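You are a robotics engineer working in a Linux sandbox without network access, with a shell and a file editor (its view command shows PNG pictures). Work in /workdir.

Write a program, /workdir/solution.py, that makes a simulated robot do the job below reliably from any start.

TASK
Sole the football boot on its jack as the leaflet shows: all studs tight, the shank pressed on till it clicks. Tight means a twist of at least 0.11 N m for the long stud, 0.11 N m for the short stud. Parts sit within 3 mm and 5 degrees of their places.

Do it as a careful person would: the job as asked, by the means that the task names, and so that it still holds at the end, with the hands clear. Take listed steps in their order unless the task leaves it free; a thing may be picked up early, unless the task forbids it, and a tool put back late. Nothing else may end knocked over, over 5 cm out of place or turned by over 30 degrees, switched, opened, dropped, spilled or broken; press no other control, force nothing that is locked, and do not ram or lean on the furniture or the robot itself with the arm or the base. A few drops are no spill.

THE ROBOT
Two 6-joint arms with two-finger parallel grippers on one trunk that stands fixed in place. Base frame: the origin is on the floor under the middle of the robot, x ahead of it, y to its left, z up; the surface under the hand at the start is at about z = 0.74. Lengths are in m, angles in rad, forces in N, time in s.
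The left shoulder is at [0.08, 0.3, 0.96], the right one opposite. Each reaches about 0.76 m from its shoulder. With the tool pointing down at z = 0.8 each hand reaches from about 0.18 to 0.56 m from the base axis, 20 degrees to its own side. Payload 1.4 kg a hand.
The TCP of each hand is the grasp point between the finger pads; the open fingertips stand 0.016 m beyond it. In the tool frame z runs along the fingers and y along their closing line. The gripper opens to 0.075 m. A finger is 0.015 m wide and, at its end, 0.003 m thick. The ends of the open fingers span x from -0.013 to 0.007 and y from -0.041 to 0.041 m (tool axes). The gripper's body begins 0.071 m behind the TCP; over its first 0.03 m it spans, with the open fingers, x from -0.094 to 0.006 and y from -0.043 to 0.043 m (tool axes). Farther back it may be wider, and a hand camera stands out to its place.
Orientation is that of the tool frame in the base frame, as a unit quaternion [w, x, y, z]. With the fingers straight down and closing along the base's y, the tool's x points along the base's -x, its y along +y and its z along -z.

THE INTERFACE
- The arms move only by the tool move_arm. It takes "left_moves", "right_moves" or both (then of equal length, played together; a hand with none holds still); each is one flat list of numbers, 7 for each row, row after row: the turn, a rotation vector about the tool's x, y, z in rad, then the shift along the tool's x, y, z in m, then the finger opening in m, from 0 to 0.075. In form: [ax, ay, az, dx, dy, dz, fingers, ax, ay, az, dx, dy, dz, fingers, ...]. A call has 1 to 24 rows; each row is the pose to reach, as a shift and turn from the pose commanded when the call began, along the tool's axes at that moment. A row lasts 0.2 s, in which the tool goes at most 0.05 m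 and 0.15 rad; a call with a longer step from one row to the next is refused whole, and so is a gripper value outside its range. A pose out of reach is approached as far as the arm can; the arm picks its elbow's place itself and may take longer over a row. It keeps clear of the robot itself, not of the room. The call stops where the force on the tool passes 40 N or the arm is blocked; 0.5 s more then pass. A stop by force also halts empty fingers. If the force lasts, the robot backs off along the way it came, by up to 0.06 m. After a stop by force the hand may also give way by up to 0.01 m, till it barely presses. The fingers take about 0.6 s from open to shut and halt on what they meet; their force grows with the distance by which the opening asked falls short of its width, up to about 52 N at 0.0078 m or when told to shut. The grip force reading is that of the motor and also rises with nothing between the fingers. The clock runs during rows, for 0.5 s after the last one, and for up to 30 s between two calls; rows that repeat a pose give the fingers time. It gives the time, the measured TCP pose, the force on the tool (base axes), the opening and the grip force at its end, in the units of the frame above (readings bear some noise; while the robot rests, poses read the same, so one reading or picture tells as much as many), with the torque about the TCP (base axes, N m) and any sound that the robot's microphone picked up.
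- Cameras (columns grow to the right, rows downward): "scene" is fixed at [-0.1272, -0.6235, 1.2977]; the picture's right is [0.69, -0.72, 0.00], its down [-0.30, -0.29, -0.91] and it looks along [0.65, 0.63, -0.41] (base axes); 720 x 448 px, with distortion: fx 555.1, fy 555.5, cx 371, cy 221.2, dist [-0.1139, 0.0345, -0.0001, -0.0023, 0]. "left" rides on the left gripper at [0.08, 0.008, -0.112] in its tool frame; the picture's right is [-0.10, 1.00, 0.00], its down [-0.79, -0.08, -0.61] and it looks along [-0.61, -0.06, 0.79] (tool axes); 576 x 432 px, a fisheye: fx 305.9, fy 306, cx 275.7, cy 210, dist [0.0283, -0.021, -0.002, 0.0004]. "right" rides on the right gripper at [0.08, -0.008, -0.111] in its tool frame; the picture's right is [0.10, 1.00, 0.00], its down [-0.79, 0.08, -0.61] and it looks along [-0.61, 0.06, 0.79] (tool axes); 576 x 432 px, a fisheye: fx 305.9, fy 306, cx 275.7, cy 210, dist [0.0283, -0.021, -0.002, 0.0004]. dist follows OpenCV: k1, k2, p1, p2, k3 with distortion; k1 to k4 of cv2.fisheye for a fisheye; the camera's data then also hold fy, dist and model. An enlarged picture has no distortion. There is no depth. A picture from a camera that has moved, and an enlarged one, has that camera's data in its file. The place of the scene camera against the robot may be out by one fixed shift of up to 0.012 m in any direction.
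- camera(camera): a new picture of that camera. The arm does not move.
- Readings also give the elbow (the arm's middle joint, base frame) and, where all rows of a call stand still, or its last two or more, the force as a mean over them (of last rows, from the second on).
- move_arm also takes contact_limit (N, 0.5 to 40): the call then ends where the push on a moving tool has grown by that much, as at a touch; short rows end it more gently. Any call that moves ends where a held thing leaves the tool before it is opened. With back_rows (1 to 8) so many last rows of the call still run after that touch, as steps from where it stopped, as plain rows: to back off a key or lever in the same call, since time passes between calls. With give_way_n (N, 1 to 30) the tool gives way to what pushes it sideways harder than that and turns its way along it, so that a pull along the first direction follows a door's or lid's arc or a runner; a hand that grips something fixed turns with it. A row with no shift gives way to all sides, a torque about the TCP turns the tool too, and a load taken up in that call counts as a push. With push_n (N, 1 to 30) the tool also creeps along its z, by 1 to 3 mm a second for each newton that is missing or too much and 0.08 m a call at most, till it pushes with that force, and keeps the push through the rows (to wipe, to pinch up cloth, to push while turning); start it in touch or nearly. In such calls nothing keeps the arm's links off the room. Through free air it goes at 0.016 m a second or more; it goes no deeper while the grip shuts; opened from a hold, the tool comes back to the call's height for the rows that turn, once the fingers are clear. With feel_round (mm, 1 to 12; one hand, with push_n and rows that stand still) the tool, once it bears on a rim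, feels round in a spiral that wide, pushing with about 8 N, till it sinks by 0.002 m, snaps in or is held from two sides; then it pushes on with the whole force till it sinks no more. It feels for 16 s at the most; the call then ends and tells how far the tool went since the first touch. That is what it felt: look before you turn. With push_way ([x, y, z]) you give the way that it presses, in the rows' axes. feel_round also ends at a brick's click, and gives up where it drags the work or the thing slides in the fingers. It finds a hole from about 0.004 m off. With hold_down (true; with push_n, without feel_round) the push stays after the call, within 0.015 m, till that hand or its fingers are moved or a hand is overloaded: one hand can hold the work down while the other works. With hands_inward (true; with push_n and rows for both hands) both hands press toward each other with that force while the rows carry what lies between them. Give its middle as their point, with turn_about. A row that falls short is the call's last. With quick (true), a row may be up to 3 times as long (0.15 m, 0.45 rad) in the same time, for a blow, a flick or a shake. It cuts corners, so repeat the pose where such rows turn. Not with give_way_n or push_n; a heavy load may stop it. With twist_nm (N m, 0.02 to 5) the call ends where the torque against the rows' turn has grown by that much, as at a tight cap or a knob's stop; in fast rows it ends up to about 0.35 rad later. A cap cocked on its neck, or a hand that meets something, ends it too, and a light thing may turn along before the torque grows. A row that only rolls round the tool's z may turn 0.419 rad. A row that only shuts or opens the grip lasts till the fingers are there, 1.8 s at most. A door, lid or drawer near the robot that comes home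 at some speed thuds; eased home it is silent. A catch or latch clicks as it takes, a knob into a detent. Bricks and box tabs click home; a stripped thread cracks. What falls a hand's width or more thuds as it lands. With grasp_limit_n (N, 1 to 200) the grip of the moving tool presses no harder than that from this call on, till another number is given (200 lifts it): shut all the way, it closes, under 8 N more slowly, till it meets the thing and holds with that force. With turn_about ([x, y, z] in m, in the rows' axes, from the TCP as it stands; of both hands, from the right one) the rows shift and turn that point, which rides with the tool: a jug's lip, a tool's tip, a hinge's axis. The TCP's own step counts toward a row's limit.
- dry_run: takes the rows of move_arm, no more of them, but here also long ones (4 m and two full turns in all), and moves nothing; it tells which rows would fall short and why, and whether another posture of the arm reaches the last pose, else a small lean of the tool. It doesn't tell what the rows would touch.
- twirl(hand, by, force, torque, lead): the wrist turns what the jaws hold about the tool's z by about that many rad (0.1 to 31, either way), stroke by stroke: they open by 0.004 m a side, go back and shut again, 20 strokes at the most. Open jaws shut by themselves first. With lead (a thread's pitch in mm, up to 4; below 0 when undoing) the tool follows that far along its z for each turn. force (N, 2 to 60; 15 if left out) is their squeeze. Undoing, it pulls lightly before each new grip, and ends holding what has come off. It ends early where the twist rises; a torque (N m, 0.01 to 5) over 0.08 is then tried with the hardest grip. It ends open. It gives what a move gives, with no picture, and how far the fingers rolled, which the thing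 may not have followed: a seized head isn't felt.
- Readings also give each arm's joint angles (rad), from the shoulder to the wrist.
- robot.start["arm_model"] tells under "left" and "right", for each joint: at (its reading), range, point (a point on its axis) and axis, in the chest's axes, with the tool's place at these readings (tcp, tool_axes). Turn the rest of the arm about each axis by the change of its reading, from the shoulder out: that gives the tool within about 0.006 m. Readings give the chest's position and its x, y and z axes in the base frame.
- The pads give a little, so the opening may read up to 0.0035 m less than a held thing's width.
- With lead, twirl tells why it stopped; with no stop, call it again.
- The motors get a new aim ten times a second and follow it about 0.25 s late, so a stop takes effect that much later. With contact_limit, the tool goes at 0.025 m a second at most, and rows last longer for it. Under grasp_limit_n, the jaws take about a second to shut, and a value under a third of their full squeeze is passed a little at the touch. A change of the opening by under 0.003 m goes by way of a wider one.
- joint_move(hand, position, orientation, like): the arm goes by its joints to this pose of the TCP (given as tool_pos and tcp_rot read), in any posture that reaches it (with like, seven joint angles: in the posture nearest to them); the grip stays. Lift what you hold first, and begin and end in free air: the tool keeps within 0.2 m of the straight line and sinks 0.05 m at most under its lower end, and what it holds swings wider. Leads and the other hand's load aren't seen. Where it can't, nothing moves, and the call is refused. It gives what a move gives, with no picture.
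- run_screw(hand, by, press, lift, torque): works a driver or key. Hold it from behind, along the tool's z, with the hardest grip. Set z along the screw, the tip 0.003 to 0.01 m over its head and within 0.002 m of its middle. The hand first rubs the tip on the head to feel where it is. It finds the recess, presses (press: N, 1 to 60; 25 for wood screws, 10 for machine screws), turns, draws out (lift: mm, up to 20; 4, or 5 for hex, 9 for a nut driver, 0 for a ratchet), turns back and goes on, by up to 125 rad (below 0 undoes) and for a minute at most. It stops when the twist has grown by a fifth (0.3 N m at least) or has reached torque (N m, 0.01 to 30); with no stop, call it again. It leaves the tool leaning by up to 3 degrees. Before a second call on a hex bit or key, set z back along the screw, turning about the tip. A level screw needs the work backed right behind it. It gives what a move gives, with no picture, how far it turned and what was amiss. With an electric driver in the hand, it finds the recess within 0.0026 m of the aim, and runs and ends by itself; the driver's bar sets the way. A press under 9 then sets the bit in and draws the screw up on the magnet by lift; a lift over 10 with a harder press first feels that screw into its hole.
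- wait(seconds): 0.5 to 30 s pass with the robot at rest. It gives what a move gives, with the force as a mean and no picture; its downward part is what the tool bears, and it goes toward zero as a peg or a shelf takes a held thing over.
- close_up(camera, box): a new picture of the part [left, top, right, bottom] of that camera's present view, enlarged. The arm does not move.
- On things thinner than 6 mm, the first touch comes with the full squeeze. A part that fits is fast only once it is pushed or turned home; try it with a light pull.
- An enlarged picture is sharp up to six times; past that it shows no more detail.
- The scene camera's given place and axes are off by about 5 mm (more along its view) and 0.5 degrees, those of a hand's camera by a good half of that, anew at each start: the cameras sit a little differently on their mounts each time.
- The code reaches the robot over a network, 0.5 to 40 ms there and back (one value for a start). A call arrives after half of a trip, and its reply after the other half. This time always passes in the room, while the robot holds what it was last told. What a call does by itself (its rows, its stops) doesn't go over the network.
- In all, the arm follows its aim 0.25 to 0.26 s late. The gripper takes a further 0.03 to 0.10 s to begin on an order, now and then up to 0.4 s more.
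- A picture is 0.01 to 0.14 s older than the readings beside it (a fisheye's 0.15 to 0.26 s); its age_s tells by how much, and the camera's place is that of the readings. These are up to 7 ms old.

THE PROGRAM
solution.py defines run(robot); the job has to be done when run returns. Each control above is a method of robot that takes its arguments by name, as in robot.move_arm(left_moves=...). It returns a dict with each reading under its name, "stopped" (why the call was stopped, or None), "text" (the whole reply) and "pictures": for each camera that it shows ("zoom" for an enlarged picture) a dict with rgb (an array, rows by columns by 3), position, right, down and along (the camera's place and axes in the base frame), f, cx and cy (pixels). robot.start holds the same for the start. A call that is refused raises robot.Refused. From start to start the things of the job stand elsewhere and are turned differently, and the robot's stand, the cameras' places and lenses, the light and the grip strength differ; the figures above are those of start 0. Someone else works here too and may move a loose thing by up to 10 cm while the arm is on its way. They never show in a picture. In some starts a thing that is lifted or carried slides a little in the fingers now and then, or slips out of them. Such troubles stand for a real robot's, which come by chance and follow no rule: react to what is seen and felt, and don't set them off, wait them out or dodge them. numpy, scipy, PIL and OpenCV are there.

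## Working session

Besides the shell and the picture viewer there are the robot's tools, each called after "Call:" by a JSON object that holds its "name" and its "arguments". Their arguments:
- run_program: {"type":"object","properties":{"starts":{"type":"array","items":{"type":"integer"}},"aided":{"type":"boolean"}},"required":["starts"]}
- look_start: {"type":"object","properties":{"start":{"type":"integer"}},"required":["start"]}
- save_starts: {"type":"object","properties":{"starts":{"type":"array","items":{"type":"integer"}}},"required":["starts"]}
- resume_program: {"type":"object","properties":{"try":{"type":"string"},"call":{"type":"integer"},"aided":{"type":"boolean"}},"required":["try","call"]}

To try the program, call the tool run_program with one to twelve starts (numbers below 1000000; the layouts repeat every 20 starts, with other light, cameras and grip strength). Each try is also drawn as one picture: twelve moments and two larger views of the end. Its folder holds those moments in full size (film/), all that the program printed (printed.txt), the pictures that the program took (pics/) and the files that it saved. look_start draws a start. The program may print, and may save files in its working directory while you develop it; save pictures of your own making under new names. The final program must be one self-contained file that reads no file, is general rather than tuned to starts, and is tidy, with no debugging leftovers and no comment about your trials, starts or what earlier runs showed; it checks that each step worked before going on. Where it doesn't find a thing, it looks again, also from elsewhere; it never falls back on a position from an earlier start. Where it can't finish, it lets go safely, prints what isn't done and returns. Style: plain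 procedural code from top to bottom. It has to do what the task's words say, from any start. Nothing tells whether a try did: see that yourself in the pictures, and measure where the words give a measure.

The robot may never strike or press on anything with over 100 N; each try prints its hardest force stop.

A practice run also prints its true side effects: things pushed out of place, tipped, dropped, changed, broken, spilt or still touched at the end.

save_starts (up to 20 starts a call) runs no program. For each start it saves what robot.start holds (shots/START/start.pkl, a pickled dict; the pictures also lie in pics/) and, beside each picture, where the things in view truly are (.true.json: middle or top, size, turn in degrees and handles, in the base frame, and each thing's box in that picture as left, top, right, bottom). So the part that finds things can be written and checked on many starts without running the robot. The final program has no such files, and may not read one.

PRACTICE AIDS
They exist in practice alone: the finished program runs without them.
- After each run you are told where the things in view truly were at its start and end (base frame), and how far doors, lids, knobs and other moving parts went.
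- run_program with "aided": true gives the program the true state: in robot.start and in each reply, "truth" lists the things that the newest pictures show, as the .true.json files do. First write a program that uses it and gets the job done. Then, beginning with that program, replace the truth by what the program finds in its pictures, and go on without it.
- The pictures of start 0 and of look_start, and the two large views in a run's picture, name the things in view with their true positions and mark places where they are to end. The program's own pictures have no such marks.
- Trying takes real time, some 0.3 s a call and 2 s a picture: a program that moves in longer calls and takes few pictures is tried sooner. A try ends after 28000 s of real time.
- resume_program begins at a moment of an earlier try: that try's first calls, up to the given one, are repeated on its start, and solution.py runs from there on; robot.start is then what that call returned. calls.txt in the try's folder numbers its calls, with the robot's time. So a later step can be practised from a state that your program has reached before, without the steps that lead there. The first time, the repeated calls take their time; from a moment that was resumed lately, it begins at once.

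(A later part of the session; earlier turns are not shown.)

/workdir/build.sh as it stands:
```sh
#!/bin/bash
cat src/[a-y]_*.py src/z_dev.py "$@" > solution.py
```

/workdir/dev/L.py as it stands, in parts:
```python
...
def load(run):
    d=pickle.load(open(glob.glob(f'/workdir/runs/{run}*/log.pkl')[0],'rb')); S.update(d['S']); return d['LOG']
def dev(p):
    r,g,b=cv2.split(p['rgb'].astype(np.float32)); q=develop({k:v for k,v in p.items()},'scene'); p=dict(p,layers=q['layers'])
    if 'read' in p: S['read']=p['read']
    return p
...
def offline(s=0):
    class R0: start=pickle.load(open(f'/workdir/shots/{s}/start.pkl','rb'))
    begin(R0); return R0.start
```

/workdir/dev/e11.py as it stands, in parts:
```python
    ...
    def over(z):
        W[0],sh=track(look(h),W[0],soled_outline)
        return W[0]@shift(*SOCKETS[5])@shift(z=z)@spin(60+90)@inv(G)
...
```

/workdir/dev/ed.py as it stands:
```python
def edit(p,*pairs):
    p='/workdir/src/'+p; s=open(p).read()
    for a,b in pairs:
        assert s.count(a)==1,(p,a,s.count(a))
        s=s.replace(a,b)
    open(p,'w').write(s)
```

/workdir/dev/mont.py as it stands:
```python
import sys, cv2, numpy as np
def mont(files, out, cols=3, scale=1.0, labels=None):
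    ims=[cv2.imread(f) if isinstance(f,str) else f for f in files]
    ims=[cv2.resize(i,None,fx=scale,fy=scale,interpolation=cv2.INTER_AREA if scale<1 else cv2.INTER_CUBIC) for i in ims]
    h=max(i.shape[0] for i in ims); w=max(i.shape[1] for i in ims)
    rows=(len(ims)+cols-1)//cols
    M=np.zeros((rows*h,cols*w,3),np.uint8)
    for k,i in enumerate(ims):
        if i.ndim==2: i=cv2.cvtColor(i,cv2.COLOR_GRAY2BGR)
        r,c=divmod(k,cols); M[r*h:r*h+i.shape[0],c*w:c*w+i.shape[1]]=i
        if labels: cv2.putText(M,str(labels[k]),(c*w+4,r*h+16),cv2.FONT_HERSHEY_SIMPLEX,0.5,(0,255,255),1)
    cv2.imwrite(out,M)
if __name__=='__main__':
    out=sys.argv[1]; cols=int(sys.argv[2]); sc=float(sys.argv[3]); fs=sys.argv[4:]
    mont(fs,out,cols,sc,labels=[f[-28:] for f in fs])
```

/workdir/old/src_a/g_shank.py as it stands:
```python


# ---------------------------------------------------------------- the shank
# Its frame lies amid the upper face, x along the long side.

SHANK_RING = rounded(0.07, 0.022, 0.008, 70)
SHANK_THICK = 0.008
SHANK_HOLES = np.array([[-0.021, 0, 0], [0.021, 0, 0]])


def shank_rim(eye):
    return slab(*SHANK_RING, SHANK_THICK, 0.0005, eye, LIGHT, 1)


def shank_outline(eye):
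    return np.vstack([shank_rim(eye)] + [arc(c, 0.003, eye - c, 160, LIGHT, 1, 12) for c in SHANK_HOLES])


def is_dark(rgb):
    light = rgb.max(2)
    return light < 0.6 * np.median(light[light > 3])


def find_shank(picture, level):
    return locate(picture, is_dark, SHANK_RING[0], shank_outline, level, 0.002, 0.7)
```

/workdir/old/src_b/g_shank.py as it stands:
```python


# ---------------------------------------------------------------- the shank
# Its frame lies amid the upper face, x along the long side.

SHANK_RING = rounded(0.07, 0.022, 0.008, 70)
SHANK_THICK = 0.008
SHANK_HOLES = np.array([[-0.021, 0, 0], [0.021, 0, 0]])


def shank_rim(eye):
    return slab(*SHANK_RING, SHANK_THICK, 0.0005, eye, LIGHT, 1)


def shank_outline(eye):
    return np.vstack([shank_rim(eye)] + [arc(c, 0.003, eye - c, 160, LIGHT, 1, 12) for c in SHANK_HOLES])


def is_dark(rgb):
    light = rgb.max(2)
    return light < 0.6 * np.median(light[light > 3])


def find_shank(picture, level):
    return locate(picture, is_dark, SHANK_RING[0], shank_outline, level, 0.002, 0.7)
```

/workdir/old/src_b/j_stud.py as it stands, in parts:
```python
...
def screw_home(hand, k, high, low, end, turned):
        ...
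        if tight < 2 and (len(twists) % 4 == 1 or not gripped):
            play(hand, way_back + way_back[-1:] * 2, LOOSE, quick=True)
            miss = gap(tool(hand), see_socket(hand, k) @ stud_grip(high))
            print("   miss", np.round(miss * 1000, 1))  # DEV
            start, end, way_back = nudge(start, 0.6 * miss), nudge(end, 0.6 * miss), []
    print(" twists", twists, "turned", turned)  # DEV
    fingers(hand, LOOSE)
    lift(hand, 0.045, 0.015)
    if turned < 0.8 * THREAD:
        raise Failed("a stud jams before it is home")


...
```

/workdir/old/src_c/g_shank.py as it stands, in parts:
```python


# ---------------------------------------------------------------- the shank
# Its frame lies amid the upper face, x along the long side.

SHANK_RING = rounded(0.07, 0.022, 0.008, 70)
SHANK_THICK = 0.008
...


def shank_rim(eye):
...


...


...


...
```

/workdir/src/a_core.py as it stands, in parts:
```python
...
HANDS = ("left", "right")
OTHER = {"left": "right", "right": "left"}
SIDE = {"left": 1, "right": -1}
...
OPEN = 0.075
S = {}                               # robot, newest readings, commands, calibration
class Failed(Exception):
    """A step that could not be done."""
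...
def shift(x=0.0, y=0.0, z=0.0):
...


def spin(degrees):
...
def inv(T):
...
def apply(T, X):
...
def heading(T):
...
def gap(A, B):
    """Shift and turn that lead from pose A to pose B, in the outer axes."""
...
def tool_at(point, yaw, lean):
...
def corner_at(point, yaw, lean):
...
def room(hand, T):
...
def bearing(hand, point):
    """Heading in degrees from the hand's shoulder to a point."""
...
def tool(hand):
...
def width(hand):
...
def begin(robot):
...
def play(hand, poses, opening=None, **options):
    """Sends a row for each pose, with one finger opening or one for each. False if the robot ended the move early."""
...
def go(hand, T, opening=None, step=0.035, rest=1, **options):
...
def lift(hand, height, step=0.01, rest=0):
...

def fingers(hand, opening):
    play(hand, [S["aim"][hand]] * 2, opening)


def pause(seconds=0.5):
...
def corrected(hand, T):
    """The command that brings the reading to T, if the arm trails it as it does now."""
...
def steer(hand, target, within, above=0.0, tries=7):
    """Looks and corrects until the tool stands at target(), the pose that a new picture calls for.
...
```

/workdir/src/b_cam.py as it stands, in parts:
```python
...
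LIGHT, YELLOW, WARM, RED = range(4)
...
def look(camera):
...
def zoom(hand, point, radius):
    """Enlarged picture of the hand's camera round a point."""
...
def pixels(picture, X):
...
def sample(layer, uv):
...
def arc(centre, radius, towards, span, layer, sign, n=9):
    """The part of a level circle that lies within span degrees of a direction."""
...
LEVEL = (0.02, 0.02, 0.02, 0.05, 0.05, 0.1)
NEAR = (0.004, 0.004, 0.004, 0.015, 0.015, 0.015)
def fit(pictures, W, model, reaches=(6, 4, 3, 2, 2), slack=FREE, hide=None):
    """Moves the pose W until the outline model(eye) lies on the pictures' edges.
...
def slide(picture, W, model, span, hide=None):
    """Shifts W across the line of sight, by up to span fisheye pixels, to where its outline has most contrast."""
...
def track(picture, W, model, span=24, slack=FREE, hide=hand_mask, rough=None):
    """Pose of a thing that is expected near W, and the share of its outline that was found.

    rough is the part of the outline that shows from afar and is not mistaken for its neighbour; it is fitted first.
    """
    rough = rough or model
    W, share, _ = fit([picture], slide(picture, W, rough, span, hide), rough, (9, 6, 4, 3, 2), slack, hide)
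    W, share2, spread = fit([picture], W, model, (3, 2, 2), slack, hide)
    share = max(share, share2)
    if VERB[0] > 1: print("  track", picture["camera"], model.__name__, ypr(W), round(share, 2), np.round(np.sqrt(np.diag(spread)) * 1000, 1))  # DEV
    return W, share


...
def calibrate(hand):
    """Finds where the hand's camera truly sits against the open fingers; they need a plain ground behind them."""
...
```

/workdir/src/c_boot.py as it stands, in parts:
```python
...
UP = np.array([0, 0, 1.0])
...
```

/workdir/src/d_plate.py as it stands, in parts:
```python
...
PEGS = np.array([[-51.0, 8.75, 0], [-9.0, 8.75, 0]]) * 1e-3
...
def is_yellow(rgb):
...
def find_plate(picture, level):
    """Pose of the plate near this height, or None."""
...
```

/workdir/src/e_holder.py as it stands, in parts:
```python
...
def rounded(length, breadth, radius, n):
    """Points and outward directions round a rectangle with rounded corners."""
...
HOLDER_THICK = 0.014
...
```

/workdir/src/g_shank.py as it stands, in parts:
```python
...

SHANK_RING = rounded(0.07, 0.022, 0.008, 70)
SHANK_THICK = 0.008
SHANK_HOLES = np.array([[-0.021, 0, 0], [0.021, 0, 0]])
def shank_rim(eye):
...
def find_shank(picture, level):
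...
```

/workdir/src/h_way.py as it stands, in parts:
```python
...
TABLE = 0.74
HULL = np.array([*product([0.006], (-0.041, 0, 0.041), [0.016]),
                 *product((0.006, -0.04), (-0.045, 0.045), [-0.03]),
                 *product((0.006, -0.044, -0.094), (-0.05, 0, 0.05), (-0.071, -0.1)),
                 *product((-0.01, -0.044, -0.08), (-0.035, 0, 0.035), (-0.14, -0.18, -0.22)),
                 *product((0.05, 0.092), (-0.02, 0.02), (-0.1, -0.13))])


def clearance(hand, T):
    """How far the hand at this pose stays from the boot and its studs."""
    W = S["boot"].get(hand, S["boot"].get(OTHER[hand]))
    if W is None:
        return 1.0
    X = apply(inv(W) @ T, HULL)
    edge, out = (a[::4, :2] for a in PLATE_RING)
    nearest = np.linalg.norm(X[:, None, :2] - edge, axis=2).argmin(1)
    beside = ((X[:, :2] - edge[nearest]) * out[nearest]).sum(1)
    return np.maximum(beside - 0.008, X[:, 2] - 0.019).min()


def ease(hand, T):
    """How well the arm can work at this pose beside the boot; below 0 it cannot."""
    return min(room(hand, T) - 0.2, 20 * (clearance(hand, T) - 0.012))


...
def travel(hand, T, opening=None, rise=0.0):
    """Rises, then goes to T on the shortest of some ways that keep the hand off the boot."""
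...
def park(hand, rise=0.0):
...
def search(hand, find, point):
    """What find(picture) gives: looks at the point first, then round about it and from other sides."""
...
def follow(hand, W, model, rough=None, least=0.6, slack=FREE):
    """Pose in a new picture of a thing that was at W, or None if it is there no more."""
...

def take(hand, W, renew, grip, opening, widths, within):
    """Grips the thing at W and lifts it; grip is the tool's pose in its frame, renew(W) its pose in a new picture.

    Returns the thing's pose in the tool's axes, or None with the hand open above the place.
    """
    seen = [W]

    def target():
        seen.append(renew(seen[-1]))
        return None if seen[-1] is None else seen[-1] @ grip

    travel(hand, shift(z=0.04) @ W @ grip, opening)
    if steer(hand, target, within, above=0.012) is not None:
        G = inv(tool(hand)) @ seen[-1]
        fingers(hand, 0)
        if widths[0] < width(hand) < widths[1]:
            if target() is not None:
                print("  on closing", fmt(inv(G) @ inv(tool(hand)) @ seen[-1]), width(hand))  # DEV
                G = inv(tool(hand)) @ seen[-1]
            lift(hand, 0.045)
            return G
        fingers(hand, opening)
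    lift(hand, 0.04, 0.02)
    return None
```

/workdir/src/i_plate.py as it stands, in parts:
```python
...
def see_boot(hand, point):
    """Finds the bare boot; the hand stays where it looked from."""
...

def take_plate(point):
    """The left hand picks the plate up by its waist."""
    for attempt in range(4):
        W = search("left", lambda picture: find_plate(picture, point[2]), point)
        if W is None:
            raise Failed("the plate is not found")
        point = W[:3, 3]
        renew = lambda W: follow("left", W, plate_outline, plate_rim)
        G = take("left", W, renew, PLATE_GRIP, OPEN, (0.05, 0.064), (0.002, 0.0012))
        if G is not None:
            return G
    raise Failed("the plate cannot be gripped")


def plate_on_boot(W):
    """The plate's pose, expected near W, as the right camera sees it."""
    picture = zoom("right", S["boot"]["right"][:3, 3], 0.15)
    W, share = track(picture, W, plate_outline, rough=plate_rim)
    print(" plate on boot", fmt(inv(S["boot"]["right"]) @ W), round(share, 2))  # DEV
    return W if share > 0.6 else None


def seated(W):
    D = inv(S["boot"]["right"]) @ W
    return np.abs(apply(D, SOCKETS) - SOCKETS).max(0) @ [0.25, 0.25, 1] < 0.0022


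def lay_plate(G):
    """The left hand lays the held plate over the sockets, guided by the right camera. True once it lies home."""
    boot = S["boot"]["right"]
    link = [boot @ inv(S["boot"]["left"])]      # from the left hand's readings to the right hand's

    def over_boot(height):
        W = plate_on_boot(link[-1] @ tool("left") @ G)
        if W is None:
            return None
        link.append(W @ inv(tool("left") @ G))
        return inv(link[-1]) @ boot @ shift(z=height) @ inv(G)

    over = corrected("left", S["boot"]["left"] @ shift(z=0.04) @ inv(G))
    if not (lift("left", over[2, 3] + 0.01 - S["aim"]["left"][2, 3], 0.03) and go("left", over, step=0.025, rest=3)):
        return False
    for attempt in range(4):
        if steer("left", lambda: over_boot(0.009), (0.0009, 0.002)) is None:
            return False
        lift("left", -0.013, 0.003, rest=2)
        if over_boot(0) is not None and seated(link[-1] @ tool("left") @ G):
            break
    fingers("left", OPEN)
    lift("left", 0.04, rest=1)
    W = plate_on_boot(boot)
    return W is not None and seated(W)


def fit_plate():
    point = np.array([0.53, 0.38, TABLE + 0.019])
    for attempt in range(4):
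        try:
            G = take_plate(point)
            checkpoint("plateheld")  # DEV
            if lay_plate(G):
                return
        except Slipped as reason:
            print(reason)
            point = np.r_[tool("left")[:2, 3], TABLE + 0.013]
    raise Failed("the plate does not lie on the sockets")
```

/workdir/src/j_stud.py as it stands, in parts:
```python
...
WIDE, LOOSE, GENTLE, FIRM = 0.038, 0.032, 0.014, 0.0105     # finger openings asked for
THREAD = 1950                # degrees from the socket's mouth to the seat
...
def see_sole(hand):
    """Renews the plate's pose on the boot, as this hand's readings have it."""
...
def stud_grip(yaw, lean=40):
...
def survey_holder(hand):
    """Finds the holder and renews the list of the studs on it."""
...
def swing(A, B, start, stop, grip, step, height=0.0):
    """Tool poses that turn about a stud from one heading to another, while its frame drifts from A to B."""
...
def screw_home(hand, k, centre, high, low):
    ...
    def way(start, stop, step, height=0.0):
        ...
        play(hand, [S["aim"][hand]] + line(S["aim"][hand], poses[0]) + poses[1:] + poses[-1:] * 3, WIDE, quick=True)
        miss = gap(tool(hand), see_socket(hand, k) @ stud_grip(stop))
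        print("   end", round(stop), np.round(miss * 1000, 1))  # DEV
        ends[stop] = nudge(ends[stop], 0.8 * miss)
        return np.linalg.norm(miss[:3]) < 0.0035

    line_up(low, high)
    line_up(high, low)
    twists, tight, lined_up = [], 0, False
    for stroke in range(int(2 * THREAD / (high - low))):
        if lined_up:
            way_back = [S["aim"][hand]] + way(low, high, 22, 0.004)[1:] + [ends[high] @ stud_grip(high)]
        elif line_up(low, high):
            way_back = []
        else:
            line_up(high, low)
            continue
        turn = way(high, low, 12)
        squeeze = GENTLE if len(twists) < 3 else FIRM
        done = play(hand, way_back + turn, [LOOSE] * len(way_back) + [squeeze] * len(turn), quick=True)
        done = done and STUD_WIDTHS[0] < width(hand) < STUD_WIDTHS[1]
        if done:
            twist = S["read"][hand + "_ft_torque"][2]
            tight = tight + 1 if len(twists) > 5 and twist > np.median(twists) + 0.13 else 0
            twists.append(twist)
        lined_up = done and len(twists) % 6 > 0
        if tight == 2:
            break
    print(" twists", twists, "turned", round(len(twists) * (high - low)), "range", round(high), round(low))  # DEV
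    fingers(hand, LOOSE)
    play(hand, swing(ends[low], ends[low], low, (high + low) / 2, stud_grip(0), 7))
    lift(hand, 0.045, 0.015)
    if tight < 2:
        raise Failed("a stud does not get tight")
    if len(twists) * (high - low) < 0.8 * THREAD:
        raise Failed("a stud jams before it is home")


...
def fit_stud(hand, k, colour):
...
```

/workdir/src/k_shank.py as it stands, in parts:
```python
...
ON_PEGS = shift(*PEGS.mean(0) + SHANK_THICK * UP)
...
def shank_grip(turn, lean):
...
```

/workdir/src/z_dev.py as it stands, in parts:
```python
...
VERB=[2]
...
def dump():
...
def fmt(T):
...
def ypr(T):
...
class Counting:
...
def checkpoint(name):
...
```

```bash
cd /workdir/dev; python - <<'E'
from ed import edit
edit('g_shank.py',("rounded(0.07, 0.022, 0.008, 70)","rounded(0.0692, 0.021, 0.009, 70)"))
E
cat > k7.py <<'E'
from L import *
VERB[0]=0
for rad in (.003,.0027):
  def model(eye): return np.vstack([shank_rim(eye)] + [arc(c, rad, eye - c, 160, LIGHT, 1, 12) for c in SHANK_HOLES])
  for run in ('027_start2','027_start3','027_start4'):
    L=load(run); W=S['boot']['left']; G=S['G']
    idx=[i for i,p in enumerate(L) if p['name']=='press']; idx=[idx[0]-1]+idx[:7]
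    print(run,rad)
    for i in idx:
        p=dev(L[i]); W,sh=track(p,W,sole_outline,12,NEAR,rough=plate_rim)
        X,s2=track(p,p['tool']@G,model,4,(0.004, 0.004, 0.004, 0.02, 0.01, 0.01),rough=shank_rim)
        print(i,ypr(inv(W@ON_PEGS)@X),round(s2,2),'hand',fmt(shank_grip(-90 if G[1,0]*inv(shank_grip(-90,30))[1,0]>0 else 90,30)@inv(p['tool'])@X))
E
python k7.py
```

```text
027_start2 0.003
182 [-0.9 -4.2 11.5] yaw 0.1 tilt [ 0.1 -0.3] 1.0 hand [-0.  -3.4  1.5] [ 1.19 -0.29 -0.59]
183 [-0.5 -4.1  8.6] yaw 0.1 tilt [ 0.1 -0.3] 1.0 hand [-0.  -3.4  1.5] [ 1.14 -0.3  -0.62]
184 [ 0.1 -3.2  7.1] yaw 0.1 tilt [-0.  -0.6] 1.0 hand [-0.  -3.4  1.5] [ 1.16 -0.29 -0.59]
185 [ 0.3 -2.5  7. ] yaw 0.1 tilt [-0.2 -1. ] 1.0 hand [-0.  -3.4  1.4] [ 1.12 -0.3  -0.58]
186 [ 0.4 -2.2  7. ] yaw 0.1 tilt [-0.2 -1.4] 1.0 hand [-0.  -3.4  1.4] [ 1.04 -0.26 -0.56]
187 [ 0.6 -0.7  6.5] yaw 0.1 tilt [-0.3 -3. ] 0.94 hand [-0.1 -3.5  1.5] [ 1.53 -0.21 -0.63]
188 [ 0.3 -0.   0.2] yaw -0.1 tilt [-0.2 -2. ] 1.0 hand [-0.  -3.5  1.5] [ 0.84 -0.28 -0.65]
189 [ 0.1 -1.7  1.6] yaw 0.0 tilt [-0.2 -7.7] 0.84 hand [-0.1 -5.2  3.1] [ 6.23 -0.3  -0.52]
027_start3 0.003
156 [-0.7 -3.3 13.4] yaw -0.4 tilt [-0.4  0.1] 1.0 hand [-0.2 -2.9  1.8] [ 0.72 -0.19 -0.1 ]
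157 [-1.  -3.6  9.7] yaw -0.3 tilt [-0.4  0.1] 1.0 hand [-0.2 -3.   1.9] [ 0.69 -0.18 -0.07]
158 [-1.  -3.7  7.4] yaw -0.3 tilt [-0.4 -0. ] 1.0 hand [-0.2 -3.   1.9] [ 0.68 -0.19 -0.09]
159 [-0.5 -2.4  7.4] yaw -0.4 tilt [-0.6 -0.4] 1.0 hand [-0.2 -3.   1.9] [ 0.61 -0.21 -0.16]
160 [-0.3 -1.7  7.4] yaw -0.4 tilt [-0.7 -0.9] 1.0 hand [-0.2 -3.   1.8] [ 0.62 -0.2  -0.11]
161 [-0.2 -0.3  0.4] yaw -0.5 tilt [-0.8 -1.1] 1.0 hand [-0.2 -2.9  1.8] [ 0.49 -0.19 -0.09]
162 [-0.2 -1.1  0.9] yaw -0.3 tilt [-0.3 -3.3] 0.78 hand [-0.2 -3.7  2.7] [1.78 0.05 0.07]
163 [-0.1 -0.9  0.8] yaw -0.3 tilt [-0.3 -2.5] 0.8 hand [-0.2 -3.5  2.5] [0.9  0.1  0.06]
027_start4 0.003
209 [-1.1 -4.1 10.4] yaw 0.0 tilt [-0.   0.3] 1.0 hand [-0.1 -1.9  2.1] [ 1.1  -0.06 -0.28]
210 [-0.1 -3.2  9. ] yaw -0.0 tilt [-0.1  0.1] 1.0 hand [-0.1 -1.9  2.2] [ 1.05 -0.06 -0.27]
211 [ 0.1 -2.7  7.4] yaw -0.0 tilt [-0.2 -0.1] 1.0 hand [-0.1 -1.9  2.1] [ 1.09 -0.06 -0.28]
212 [ 0.1 -2.5  7.3] yaw 0.0 tilt [-0.2 -0.6] 1.0 hand [-0.1 -1.9  2.1] [ 1.07 -0.06 -0.28]
213 [ 0.2 -2.4  7.3] yaw 0.0 tilt [-0.4 -1. ] 1.0 hand [-0.1 -1.9  2.2] [ 1.02 -0.05 -0.25]
214 [ 0.1 -0.   0.1] yaw 0.1 tilt [-0.2 -1.4] 1.0 hand [-0.  -1.9  2.2] [ 0.95 -0.05 -0.23]
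215 [ 0.  -0.8  0.8] yaw 0.3 tilt [ 0.1 -4.1] 0.8 hand [-0.2 -2.7  2.9] [ 2.53  0.26 -0.13]
216 [-0.1 -0.7  0.6] yaw 0.2 tilt [ 0.2 -3.5] 0.81 hand [-0.2 -2.5  2.8] [ 1.94  0.27 -0.15]
027_start2 0.0027
182 [-0.9 -4.2 11.5] yaw 0.1 tilt [ 0.1 -0.2] 1.0 hand [-0.  -3.4  1.5] [ 1.16 -0.29 -0.58]
183 [-0.5 -4.1  8.6] yaw 0.1 tilt [ 0.1 -0.3] 1.0 hand [-0.  -3.4  1.5] [ 1.14 -0.3  -0.6 ]
184 [ 0.1 -3.1  7.1] yaw 0.1 tilt [-0.  -0.6] 1.0 hand [ 0.  -3.4  1.5] [ 1.17 -0.29 -0.56]
185 [ 0.3 -2.5  7. ] yaw 0.1 tilt [-0.2 -1. ] 1.0 hand [ 0.  -3.4  1.4] [ 1.1  -0.29 -0.57]
186 [ 0.4 -2.3  7. ] yaw 0.1 tilt [-0.2 -1.4] 1.0 hand [-0.  -3.4  1.5] [ 1.01 -0.26 -0.56]
187 [ 0.5 -0.7  6.5] yaw 0.1 tilt [-0.3 -3. ] 0.94 hand [-0.2 -3.5  1.5] [ 1.53 -0.23 -0.68]
188 [ 0.3 -0.   0.2] yaw -0.1 tilt [-0.2 -2. ] 1.0 hand [-0.  -3.5  1.5] [ 0.82 -0.29 -0.64]
189 [ 0.2 -1.8  1.7] yaw 0.1 tilt [-0.2 -7.7] 0.84 hand [-0.1 -5.3  3.2] [ 6.17 -0.29 -0.47]
027_start3 0.0027
156 [-0.7 -3.4 13.4] yaw -0.4 tilt [-0.4  0.2] 1.0 hand [-0.2 -3.   1.9] [ 0.66 -0.22 -0.11]
157 [-1.  -3.6  9.7] yaw -0.3 tilt [-0.4  0.1] 1.0 hand [-0.2 -3.   1.9] [ 0.68 -0.2  -0.08]
158 [-1.1 -3.7  7.4] yaw -0.3 tilt [-0.4 -0. ] 1.0 hand [-0.2 -3.   1.8] [ 0.68 -0.2  -0.1 ]
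159 [-0.5 -2.4  7.4] yaw -0.4 tilt [-0.6 -0.4] 1.0 hand [-0.2 -3.   1.9] [ 0.62 -0.19 -0.1 ]
160 [-0.3 -1.7  7.4] yaw -0.4 tilt [-0.7 -0.8] 1.0 hand [-0.2 -3.   1.9] [ 0.59 -0.21 -0.12]
161 [-0.2 -0.3  0.3] yaw -0.5 tilt [-0.8 -1.2] 1.0 hand [-0.2 -2.9  1.8] [ 0.51 -0.2  -0.08]
162 [-0.2 -1.2  1. ] yaw -0.4 tilt [-0.3 -3.2] 0.78 hand [-0.3 -3.8  2.7] [1.67 0.09 0.02]
163 [-0.2 -1.   0.8] yaw -0.4 tilt [-0.2 -2.5] 0.8 hand [-0.3 -3.6  2.6] [0.82 0.14 0.01]
027_start4 0.0027
209 [-1.1 -4.1 10.5] yaw 0.0 tilt [-0.   0.4] 1.0 hand [-0.1 -1.9  2.2] [ 1.04 -0.06 -0.28]
210 [-0.1 -3.2  9. ] yaw -0.0 tilt [-0.1  0.2] 1.0 hand [-0.1 -1.9  2.2] [ 1.03 -0.06 -0.27]
211 [ 0.1 -2.8  7.5] yaw 0.0 tilt [-0.2 -0.1] 1.0 hand [-0.1 -2.   2.2] [ 1.   -0.06 -0.26]
212 [ 0.2 -2.6  7.3] yaw 0.0 tilt [-0.2 -0.5] 1.0 hand [-0.1 -1.9  2.2] [ 0.98 -0.06 -0.26]
213 [ 0.2 -2.4  7.3] yaw 0.0 tilt [-0.4 -1. ] 1.0 hand [-0.1 -1.9  2.2] [ 0.99 -0.06 -0.26]
214 [ 0.1 -0.   0.1] yaw 0.1 tilt [-0.2 -1.4] 1.0 hand [-0.  -1.9  2.2] [ 0.94 -0.05 -0.22]
215 [-0.2 -1.   0.9] yaw 0.2 tilt [ 0.1 -3.9] 0.8 hand [-0.4 -2.8  3. ] [ 2.37  0.3  -0.18]
216 [-0.3 -0.5  0.5] yaw 0.2 tilt [ 0.3 -3.4] 0.81 hand [-0.5 -2.3  2.7] [ 1.81  0.39 -0.23]
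```

```bash
cd /workdir/dev; python - <<'E'
from ed import edit
edit('a_core.py',
('''def fingers(hand, opening):''','''def touch_down(hand, depth):
    """Goes slowly down until the tool is held up, by this much at most."""
    for step in range(int(np.ceil(depth / 0.009))):
        before = tool(hand)[2, 3]
        if not lift(hand, -0.009, 0.003) or step > 0 and before - tool(hand)[2, 3] < 0.004:
            return


def fingers(hand, opening):'''))
edit('b_cam.py',
('''    W, share, _ = fit([picture], slide(picture, W, rough, span, hide), rough, (9, 6, 4, 3, 2), slack, hide)
    W, share2, spread = fit([picture], W, model, (3, 2, 2), slack, hide)
    share = max(share, share2)
''','''    W, rough_share, _ = fit([picture], slide(picture, W, rough, span, hide), rough, (9, 6, 4, 3, 2), slack, hide)
    W, share, _ = fit([picture], W, model, (3, 2, 2), slack, hide)
    share = max(share, rough_share)
'''),
('''round(share, 2), np.round(np.sqrt(np.diag(spread)) * 1000, 1))  # DEV''','''round(share, 2))  # DEV'''))
edit('h_way.py',
('''HULL = np.array([*product([0.006], (-0.041, 0, 0.041), [0.016]),
                 *product((0.006, -0.04), (-0.045, 0.045), [-0.03]),
                 *product((0.006, -0.044, -0.094), (-0.05, 0, 0.05), (-0.071, -0.1)),
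                 *product((-0.01, -0.044, -0.08), (-0.035, 0, 0.035), (-0.14, -0.18, -0.22)),
                 *product((0.05, 0.092), (-0.02, 0.02), (-0.1, -0.13))])


def clearance(hand, T):
    """How far the hand at this pose stays from the boot and its studs."""''',
'''CAMERA_HULL = np.array([*product((0.05, 0.092), (-0.02, 0.02), (-0.1, -0.13))])
PALM_HULL = np.array([*product((0.006, -0.04), (-0.045, 0.045), [-0.03]),
                      *product((0.006, -0.044, -0.094), (-0.05, 0, 0.05), (-0.071, -0.1)),
                      *product((-0.01, -0.044, -0.08), (-0.035, 0, 0.035), (-0.14, -0.18, -0.22)), *CAMERA_HULL])
HULL = np.array([*product([0.006], (-0.041, 0, 0.041), [0.016]), *PALM_HULL])


def clearance(hand, T, hull=HULL):
    """How far the hand at this pose stays from the boot and its studs."""'''),
("X = apply(inv(W) @ T, HULL)","X = apply(inv(W) @ T, hull)"),
('''def ease(hand, T):''','''def off_holder(X):
    """How far these points stay from the stud holder."""
    X = apply(inv(S["holder"]), X)
    return np.maximum((np.abs(X[:, :2]) - [0.075, 0.05]).max(1), X[:, 2]).min()


def ease(hand, T):'''),
('''def take(hand, W, renew, grip, opening, widths, within):
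    """Grips the thing at W and lifts it; grip is the tool's pose in its frame, renew(W) its pose in a new picture.

    Returns''','''def take(hand, W, renew, grip, opening, widths, within, hover=0.0):
    """Grips the thing at W and lifts it; grip is the tool's pose in its frame, renew(W) its pose in a new picture.

    Where the fingers have little room, they line up at the height hover and go straight down from there.
    Returns'''),
('''else seen[-1] @ grip

    travel(hand, shift(z=0.04) @ W @ grip, opening)
    if steer(hand, target, within, above=0.012) is not None:
''','''else shift(z=hover) @ seen[-1] @ grip

    travel(hand, shift(z=0.04) @ W @ grip, opening)
    if steer(hand, target, within, above=0.012 - 0.7 * hover) is not None:
        if hover:
            lift(hand, gap(tool(hand), seen[-1] @ grip)[2] - 0.001, 0.002, rest=2)
            print("  down", np.round(gap(tool(hand), seen[-1] @ grip) * 1000, 1))  # DEV
'''))
edit('j_stud.py',
('''    twists, tight, lined_up = [], 0, False
    for stroke in range(int(2 * THREAD / (high - low))):''','''    twists, turned, tight, lined_up, resisting = [], 0, 0, False, False
    for stroke in range(int(2 * THREAD / (high - low))):'''),
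('''        turn = way(high, low, 12)
''','''        part = 0.5 if resisting else 1          # fingers that slip round a tight stud for long climb off it
        turn = way(high, low, 12)
        turn = turn[:1 + round(part * (len(turn) - 1))]
'''),
('''            twists.append(twist)
        lined_up = done and len(twists) % 6 > 0
        if tight == 2:
            break
    print(" twists", twists, "turned", round(len(twists) * (high - low)), "range", round(high), round(low))  # DEV
    fingers(hand, LOOSE)
    play(hand, swing(ends[low], ends[low], low, (high + low) / 2, stud_grip(0), 7))
    lift(hand, 0.045, 0.015)
''','''            twists.append(twist)
            turned += part * (high - low)
        lined_up = done and part == 1 and len(twists) % 6 > 0
        resisting = tight > 0 or not done
        if tight == 2:
            break
    print(" twists", twists, "turned", round(turned), "range", round(high), round(low), "strokes", stroke + 1)  # DEV
    fingers(hand, LOOSE)
    lift(hand, 0.045, 0.015)
'''),
("    if len(twists) * (high - low) < 0.8 * THREAD:","    if turned < 0.8 * THREAD:"))
E
cat > ../src/k_shank.py <<'E'


# ---------------------------------------------------------------- step 5: the shank
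# Only the left hand can press it on, holding it by its ends. From any other grip it is first laid within that hand's reach.

SHANK_LEVEL = TABLE + SHANK_THICK
ON_PEGS = shift(*PEGS.mean(0) + SHANK_THICK * UP)
PEG_HEIGHT = 0.0073
BY_ENDS, BY_SIDES = (0.064, 0.073), (0.017, 0.04)       # finger openings that hold it
PRESS_LEAN = 30


def shank_grip(turn, lean):
    return spin(turn) @ corner_at((-0.0015, 0, 0.0018 - SHANK_THICK), 0, lean)


def grip_score(hand, T):
    """How easy a grip is, up to 1; below 0 the hand cannot make it."""
    aside = abs((heading(T) - bearing(hand, T[:3, 3])) % 360 - 180)
    if aside > 62:
        return -1
    above = shift(z=0.05) @ T
    return min(1, (62 - aside) / 20, (off_holder(apply(T, CAMERA_HULL)) + 0.004) / 0.025,
               *((room(hand, P) - 0.15) / 0.45 for P in (T, above)), *(clearance(hand, P, PALM_HULL) / 0.025 for P in (T, above)))


def shank_grips(hand, W):
    """The grips within reach, the best first: heading in the shank's frame, slant to it, and lean.

    A slanting grip by the sides turns the shank straight.
    """
    W = shift(W[0, 3], W[1, 3], max(W[2, 3], SHANK_LEVEL)) @ spin(heading(W))
    scores = {}
    for turn, slant, lean in [*product((90, -90), [0], (30, 35, 42, 48)), *product((0, 180), range(-40, 41, 10), (30, 35, 42, 48))]:
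        worth = 2 if fit_to_press(hand, turn, lean) else 1 - abs(slant) / 100 - abs(turn % 180) / 400 - lean / 300
        scores[turn, slant, lean] = worth * grip_score(hand, W @ shank_grip(turn + slant, lean))
    return sorted((grip for grip in scores if scores[grip] > 0), key=scores.get, reverse=True)


def fit_to_press(hand, turn, lean):
    return hand == "left" and turn % 180 and lean == PRESS_LEAN


def take_shank(hand):
    """Picks the shank up. Returns the grip's heading and lean, or None if it is not in this hand's reach."""
    for attempt in range(4):
        point = S["shank"]
        W = search(hand, lambda picture: find_shank(picture, point[2]), point)
        grips = [] if W is None else shank_grips(hand, W)
        print(" shank", hand, None if W is None else ypr(W), grips[:4])  # DEV
        if W is not None:
            S["shank"] = W[:3, 3]
        if not grips:
            return None
        turn, slant, lean = grips[attempt // 2 % len(grips)]
        renew = lambda W: follow(hand, W, shank_outline, shank_rim, slack=LEVEL)
        widths, within, hover = (BY_ENDS, (0.001, 0.003), 0.011) if turn % 180 else (BY_SIDES, (0.0025, 0.0015), 0)
        if take(hand, W, renew, shank_grip(turn + slant, lean), OPEN, widths, within, hover) is not None:
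            return turn % 180, lean
    return None


def pass_shank(hand, G):
    """Lays the held shank on a free spot where the left hand can take it by its ends."""
    def score(W):
        by_ends = max(grip_score("left", W @ shank_grip(turn, PRESS_LEAN)) for turn in (90, -90))
        return min(grip_score(hand, W @ inv(G)), by_ends, off_holder(W[None, :3, 3]) / 0.05 - 1)

    W = max((shift(0.38, y, SHANK_LEVEL) @ spin(yaw) for y in (0.12, 0.18, 0.06) for yaw in range(0, 360, 15)), key=score)
    print(" spot", ypr(W), score(W))  # DEV
    travel(hand, shift(z=0.04) @ W @ inv(G), rise=0.03)
    go(hand, corrected(hand, shift(z=0.018) @ W @ inv(G)), step=0.01, rest=0)
    touch_down(hand, 0.05)
    fingers(hand, min(width(hand) + 0.025, OPEN))
    lift(hand, 0.05, 0.015)
    S["shank"] = W[:3, 3]


def sole_close_up():
    picture = zoom("left", (S["boot"]["left"] @ ON_PEGS)[:3, 3] + 0.01 * UP, 0.085)
    W, share = track(picture, S["boot"]["left"], sole_outline, 12, NEAR, rough=plate_rim)
    if share > 0.55:
        S["boot"]["left"] = W
    else:
        see_sole("left")
    return picture


def pegs_showing(picture):
    """Whether both pegs show their yellow tips where the holes of the seated shank lie, with its dark body between."""
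    patch = np.array([*product(*[np.linspace(-0.0015, 0.0015, 5)] * 2, [PEG_HEIGHT])])
    shares = []
    for X in (PEGS[0], PEGS[1], PEGS.mean(0), PEGS[0] - [0.008, 0, 0], PEGS[1] + [0.008, 0, 0]):
        uv = pixels(picture, apply(S["boot"]["left"], X + patch))
        shares.append(is_yellow(np.stack([sample(c, uv) for c in cv2.split(picture["rgb"].astype(np.float32))], 1)).mean())
    print("  pegs", shares)  # DEV
    return min(shares[:2]) > 0.4 and max(shares[2:]) < 0.2


def press_shank(G):
    """Lines the held shank up over the pegs and presses it on until it clicks."""
    held = [G]

    def hover():
        picture = sole_close_up()
        X, share = track(picture, picture["tool"] @ held[-1], shank_outline, 8, (0.004, 0.004, 0.004, 0.05, 0.03, 0.05), rough=shank_rim)
        print("  shank", ypr(inv(S["boot"]["left"] @ ON_PEGS) @ X), round(share, 2), "in hand", fmt(inv(G) @ inv(picture["tool"]) @ X))  # DEV
        if share > 0.7:
            held.append(inv(picture["tool"]) @ X)
        return S["boot"]["left"] @ ON_PEGS @ shift(z=PEG_HEIGHT + 0.003) @ inv(held[-1])

    travel("left", S["boot"]["left"] @ ON_PEGS @ shift(z=0.04) @ inv(G), rise=0.03)
    see_sole("left")
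    for attempt in range(4):
        if steer("left", hover, (0.0008, 0.0015), above=0.004) is None:
            continue
        checkpoint("pegs")  # DEV
        lined_up, clicked = S["aim"]["left"], False
        for step in range(8 + 2 * attempt):
            lift("left", -0.006, 0.002)
            clicked = any(sound in str(S["read"].get("heard")) for sound in ("snap", "click"))
            if clicked:
                lift("left", -0.009, 0.003)
                break
        print("  pressed", step, clicked)  # DEV
        go("left", shift(z=-0.01) @ lined_up, step=0.008)
        if clicked or pegs_showing(sole_close_up()):
            fingers("left", OPEN)
            lift("left", 0.03, rest=2)
            see_sole("left")
            return pegs_showing(sole_close_up())
        lift("left", 0.02, rest=2)
    raise Failed("the shank does not go onto its pegs")


def fit_shank():
    hand = "right"
    for attempt in range(8):
        park(OTHER[hand])
        try:
            grip = take_shank(hand)
            checkpoint("shank" + hand)  # DEV
            if grip is None:
                S["shank"][2], hand = SHANK_LEVEL, OTHER[hand]
            elif not fit_to_press(hand, *grip):
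                pass_shank(hand, inv(shank_grip(*grip)))
                hand = "left"
            elif press_shank(inv(shank_grip(*grip))):
                return
            else:
                S["shank"] = (S["boot"]["left"] @ ON_PEGS)[:3, 3]
        except Slipped as reason:
            print(reason)
            S["shank"] = below(hand) + SHANK_THICK * UP
    raise Failed("the shank cannot be picked up")
E
cat > ../src/m_run.py <<'E'


# ---------------------------------------------------------------- the job

def prepare():
    """Calibrates the hands' cameras, finds the boot, and notes where to begin looking for the parts."""
    pause()
    for hand in HANDS:
        calibrate(hand)
    for hand in HANDS:
        lift(hand, 0.08, 0.03)
    for hand in HANDS:
        see_boot(hand, np.array([0.54, 0.09, 0.905]))
    checkpoint("seen")  # DEV


def fit_long_studs():
    park("left")
    survey_holder("right")
    for k in (0, 1):
        fit_stud("left", k, "red")


def fit_short_studs():
    for hand, k in (("left", 2), ("right", 3), ("right", 4), ("right", 5)):
        fit_stud(hand, k, "silver")


def clear_hands():
    """Sets down what is still held, and takes both hands away from the work."""
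    for hand in HANDS:
        try:
            if S["opening"][hand] == 0 and width(hand) > 0.004:
                travel(hand, tool_at((0.36, 0.24 * SIDE[hand], TABLE + 0.07), 0, 35), rise=0.04)
                touch_down(hand, 0.08)
            if S["opening"][hand] < LOOSE:
                fingers(hand, min(width(hand) + 0.02, OPEN))
            park(hand, rise=0.04)
        except (Failed, S["robot"].Refused) as reason:
            print(f"The {hand} hand could not be parked: {reason}")


def run(robot):
    robot = Counting(robot); VERB[0] = 0  # DEV
    begin(robot)
    S["holder"] = shift(0.44, -0.15, TABLE + HOLDER_THICK)
    S["shank"] = np.array([0.57, -0.15, SHANK_LEVEL])
    steps = [("sole plate", fit_plate), ("long studs", fit_long_studs), ("short studs", fit_short_studs), ("shank", fit_shank)]
    steps = [steps[i] for i in STEPS]  # DEV
    try:
        prepare()
        while steps:
            steps[0][1]()
            checkpoint("done" + steps[0][0].replace(" ", ""))  # DEV
            steps.pop(0)
    except (Failed, robot.Refused) as reason:
        print(f"Not done: {', '.join(name for name, _ in steps)} ({reason}).")
    except Exception: import traceback; print(traceback.format_exc())  # DEV
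    clear_hands()
    if not steps:
        print("The plate lies on the boot, all studs are tight, and the shank has clicked on.")
    dump()  # DEV
E
python - <<'E'
from ed import edit
edit('h_way.py',('''def ease(hand, T):''','''def below(hand):
    """Where a thing that leaves the hand comes down: on the boot or on the table."""
    T, W = tool(hand), S["boot"][hand]
    over_boot = clearance(hand, shift(z=-1) @ T, np.zeros((1, 3))) < 0
    return np.r_[T[:2, 3], W[2, 3] if over_boot else TABLE]


def ease(hand, T):'''))
edit('i_plate.py',
('''def take_plate(point):
    """The left hand picks the plate up by its waist."""
    for attempt in range(4):
        W = search("left", lambda picture: find_plate(picture, point[2]), point)
        if W is None:
''','''def take_plate(point):
    """The left hand picks the plate up by its waist."""
    for attempt in range(4):
        W = search("left", lambda picture: find_plate(picture, point[2]), point)
        if W is None:
            point = np.array([0.48, 0.28, TABLE + 0.013])
            W = search("left", lambda picture: find_plate(picture, point[2]), point)
        if W is None:
'''),
('''    return W if share > 0.6 else None


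def seated''','''    return W if share > 0.6 else find_plate(look("right"), W[2, 3])


def seated'''),
('''    if not (lift("left", over[2, 3] + 0.01 - S["aim"]["left"][2, 3], 0.03) and go("left", over, step=0.025, rest=3)):
        return False
    for attempt in range(4):
        if steer("left", lambda: over_boot(0.009), (0.0009, 0.002)) is None:
            return False
        lift("left", -0.013, 0.003, rest=2)
        if over_boot(0) is not None and seated(link[-1] @ tool("left") @ G):
            break
''','''    lift("left", over[2, 3] + 0.01 - S["aim"]["left"][2, 3], 0.03)
    go("left", over, step=0.025, rest=3)
    for attempt in range(6):
        if steer("left", lambda: over_boot(0.009), (0.0009, 0.002)) is not None:
            lift("left", -0.013, 0.003, rest=2)
            if over_boot(0) is not None and seated(link[-1] @ tool("left") @ G):
                break
    else:
        raise Failed("the plate does not go over the sockets")
'''),
('''            if lay_plate(G):
                return
        except Slipped as reason:
            print(reason)
            point = np.r_[tool("left")[:2, 3], TABLE + 0.013]
''','''            if lay_plate(G):
                return
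        except Slipped as reason:
            print(reason)
            W = plate_on_boot(S["boot"]["right"])
            if W is not None and seated(W):
                return
        point = below("left") + 0.009 * UP
'''))
s=open('/workdir/src/z_dev.py').read()
if 'STEPS' not in s: open('/workdir/src/z_dev.py','a').write('STEPS=[0,1,2,3]\n')
E
grep -n "plate on boot\|checkpoint plateon" ../runs/027_start[0234]/printed.txt | awk -F: '{print $1": "$3}' | cut -c9-110 | grep -B2 plateon; grep -c "plate on boot" ../runs/02[567]*/printed.txt
```

```text
027_start0/printed.txt:  plate on boot [1.  0.5 1.1] [ 0.12 -0.32 -0.04] 0.91
027_start0/printed.txt:  plate on boot [1.  0.5 1.1] [ 0.03 -0.24  0.  ] 0.98
027_start0/printed.txt: == checkpoint plateon call 60 t 72.5 real 134
--
027_start2/printed.txt:  plate on boot [-0.3  0.3  0.8] [ 0.31 -0.15 -0.06] 0.91
027_start2/printed.txt:  plate on boot [-0.3  0.3  0.5] [-0.08 -0.1  -0.04] 0.99
027_start2/printed.txt: == checkpoint plateon call 36 t 42.6 real 79
--
027_start3/printed.txt:  plate on boot [0.3 1.  0.6] [ 0.51 -0.16 -0.06] 0.92
027_start3/printed.txt:  plate on boot [0.4 1.1 0.2] [-0.05 -0.1  -0.1 ] 0.98
027_start3/printed.txt: == checkpoint plateon call 42 t 50.7 real 96
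--
027_start4/printed.txt:  plate on boot [-0.2  0.8  0.6] [ 0.2  -0.12  0.05] 0.92
027_start4/printed.txt:  plate on boot [-0.2  0.7  0.6] [ 0.02 -0.11  0.04] 0.99
027_start4/printed.txt: == checkpoint plateon call 36 t 42.3 real 77
../runs/025_start1/printed.txt:0
../runs/025_start2/printed.txt:0
../runs/025_start3/printed.txt:0
../runs/025_start4/printed.txt:0
../runs/025_start5/printed.txt:0
../runs/025_start6/printed.txt:0
../runs/025_start7/printed.txt:0
../runs/025_start9/printed.txt:0
../runs/026_start0/printed.txt:8
../runs/026_start2/printed.txt:6
../runs/026_start3/printed.txt:0
../runs/026_start4/printed.txt:8
../runs/027_start0/printed.txt:18
../runs/027_start2/printed.txt:6
../runs/027_start3/printed.txt:7
../runs/027_start4/printed.txt:6
```

```bash
cd /workdir/dev; python - <<'E'
from ed import edit
edit('i_plate.py',("@ [0.25, 0.25, 1] < 0.0022","@ [0.2, 0.2, 1] < 0.0032"))
E
cat > k3.py <<'E'
from L import *
import json,time
for s in range(20):
    offline(s); th=[t for c in('left','right','scene') for t in json.load(open(f'/workdir/shots/{s}/pics/000_{c}.true.json'))['things']]
    S['boot']={h:shift(.538,.087,.908)@spin(-90) for h in HANDS}
    t=[t for t in th if t['name']=='shank'][0]; H=[t for t in th if t['name']=='stud holder'][0]
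    W=shift(*t['centre'][:2],SHANK_LEVEL)@spin(t['yaw']); S['holder']=shift(*H['centre'][:2],.754)@spin(H['yaw'])
    t0=time.time(); b=shank_grips('right',W); t1=time.time()
    G=inv(shank_grip(b[0][0]%180,b[0][2]))
    def score(W):
        by_ends = max(grip_score("left", W @ shank_grip(turn, PRESS_LEAN)) for turn in (90, -90))
        return min(grip_score('right', W @ inv(G)), by_ends, off_holder(W[None, :3, 3]) / 0.05 - 1)
    P = max((shift(0.38, y, SHANK_LEVEL) @ spin(yaw) for y in (0.12, 0.18, 0.06) for yaw in range(0, 360, 15)), key=score)
    print(s,ypr(W)[:28],b[:3],round(grip_score('right',W@shank_grip(b[0][0]+b[0][1],b[0][2])),2),'%.2f'%(t1-t0),'|',ypr(P)[:28],round(score(P),2),shank_grips('left',P)[0],'%.2f'%(time.time()-t1))
E
python k3.py
```

```text
0 [ 595. -109.  748.] yaw -58. [(90, 0, 30), (90, 0, 35), (90, 0, 42)] 0.81 0.12 | [380. 120. 748.] yaw -75.0 t 0.86 (90, 0, 30) 0.85
1 [630. -87. 748.] yaw -96.0 t [(180, -30, 42), (180, -20, 42), (180, -40, 42)] 0.81 0.31 | [380. 120. 748.] yaw 30.0 ti 1 (-90, 0, 30) 0.56
2 [ 608. -208.  748.] yaw -82. [(90, 0, 30), (90, 0, 35), (90, 0, 42)] 1 0.15 | [380. 120. 748.] yaw -75.0 t 0.86 (90, 0, 30) 0.74
3 [ 525. -128.  748.] yaw -51. [(90, 0, 42), (0, 40, 30), (0, 40, 42)] 0.81 0.12 | [380. 180. 748.] yaw -75.0 t 1 (90, 0, 30) 0.32
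4 [ 604. -187.  748.] yaw -96. [(90, 0, 30), (90, 0, 35), (180, -30, 30)] 1 0.05 | [380. 120. 748.] yaw -75.0 t 0.86 (90, 0, 30) 0.33
5 [ 589. -135.  748.] yaw -62. [(90, 0, 30), (90, 0, 35), (90, 0, 42)] 1 0.10 | [380. 120. 748.] yaw -75.0 t 0.86 (90, 0, 30) 0.51
6 [ 601. -221.  748.] yaw -83. [(90, 0, 30), (90, 0, 35), (90, 0, 42)] 1 0.07 | [380. 120. 748.] yaw -75.0 t 0.86 (90, 0, 30) 0.34
7 [ 599. -195.  748.] yaw -96. [(90, 0, 30), (90, 0, 35), (180, -30, 30)] 1 0.11 | [380. 120. 748.] yaw -75.0 t 0.86 (90, 0, 30) 0.87
8 [ 605. -177.  748.] yaw -88. [(90, 0, 30), (90, 0, 35), (90, 0, 42)] 1 0.10 | [380. 120. 748.] yaw -75.0 t 0.86 (90, 0, 30) 0.69
9 [ 573. -165.  748.] yaw -91. [(90, 0, 30), (90, 0, 35), (180, -30, 30)] 1 0.22 | [380. 120. 748.] yaw -75.0 t 0.86 (90, 0, 30) 0.56
10 [ 606. -135.  748.] yaw -91. [(90, 0, 30), (90, 0, 35), (180, -30, 35)] 1 0.05 | [380. 120. 748.] yaw -75.0 t 0.86 (90, 0, 30) 0.34
11 [ 583. -165.  748.] yaw -59. [(90, 0, 30), (90, 0, 35), (0, 30, 30)] 1 0.05 | [380. 120. 748.] yaw -75.0 t 0.86 (90, 0, 30) 0.36
12 [ 567. -170.  748.] yaw -83. [(90, 0, 30), (90, 0, 35), (90, 0, 42)] 1 0.06 | [380. 120. 748.] yaw -75.0 t 0.86 (90, 0, 30) 0.40
13 [ 634. -217.  748.] yaw -96. [(90, 0, 30), (90, 0, 35), (90, 0, 42)] 1 0.09 | [380. 120. 748.] yaw -75.0 t 0.86 (90, 0, 30) 0.45
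14 [ 493. -143.  748.] yaw -83. [(90, 0, 30), (90, 0, 35), (90, 0, 42)] 1 0.08 | [380. 120. 748.] yaw -75.0 t 0.86 (90, 0, 30) 0.35
15 [ 581. -221.  748.] yaw -85. [(90, 0, 30), (90, 0, 35), (90, 0, 42)] 1 0.06 | [380. 120. 748.] yaw -75.0 t 0.86 (90, 0, 30) 0.34
16 [ 624. -147.  748.] yaw -63. [(90, 0, 35), (90, 0, 30), (90, 0, 42)] 1 0.08 | [380. 180. 748.] yaw -75.0 t 1 (90, 0, 30) 0.33
17 [ 497. -176.  748.] yaw -69. [(90, 0, 30), (90, 0, 35), (90, 0, 42)] 1 0.06 | [380. 120. 748.] yaw -75.0 t 0.86 (90, 0, 30) 0.35
18 [ 660. -106.  748.] yaw -102 [(180, -30, 48), (180, -20, 48), (180, -40, 42)] 1 0.27 | [380. 120. 748.] yaw 30.0 ti 1 (-90, 0, 30) 0.36
19 [ 536. -175.  748.] yaw -82. [(90, 0, 30), (90, 0, 35), (90, 0, 42)] 1 0.05 | [380. 120. 748.] yaw -75.0 t 0.86 (90, 0, 30) 0.35
```

```bash
cd /workdir; echo "STEPS=[0,3]" > dev/e20.py; sed -i 's/^        prepare()$/        prepare()\n        if 1 not in STEPS: survey_holder("right")  # DEV/' src/m_run.py; ./build.sh dev/e20.py; python -c "import solution"
```

```text
(no output)
```

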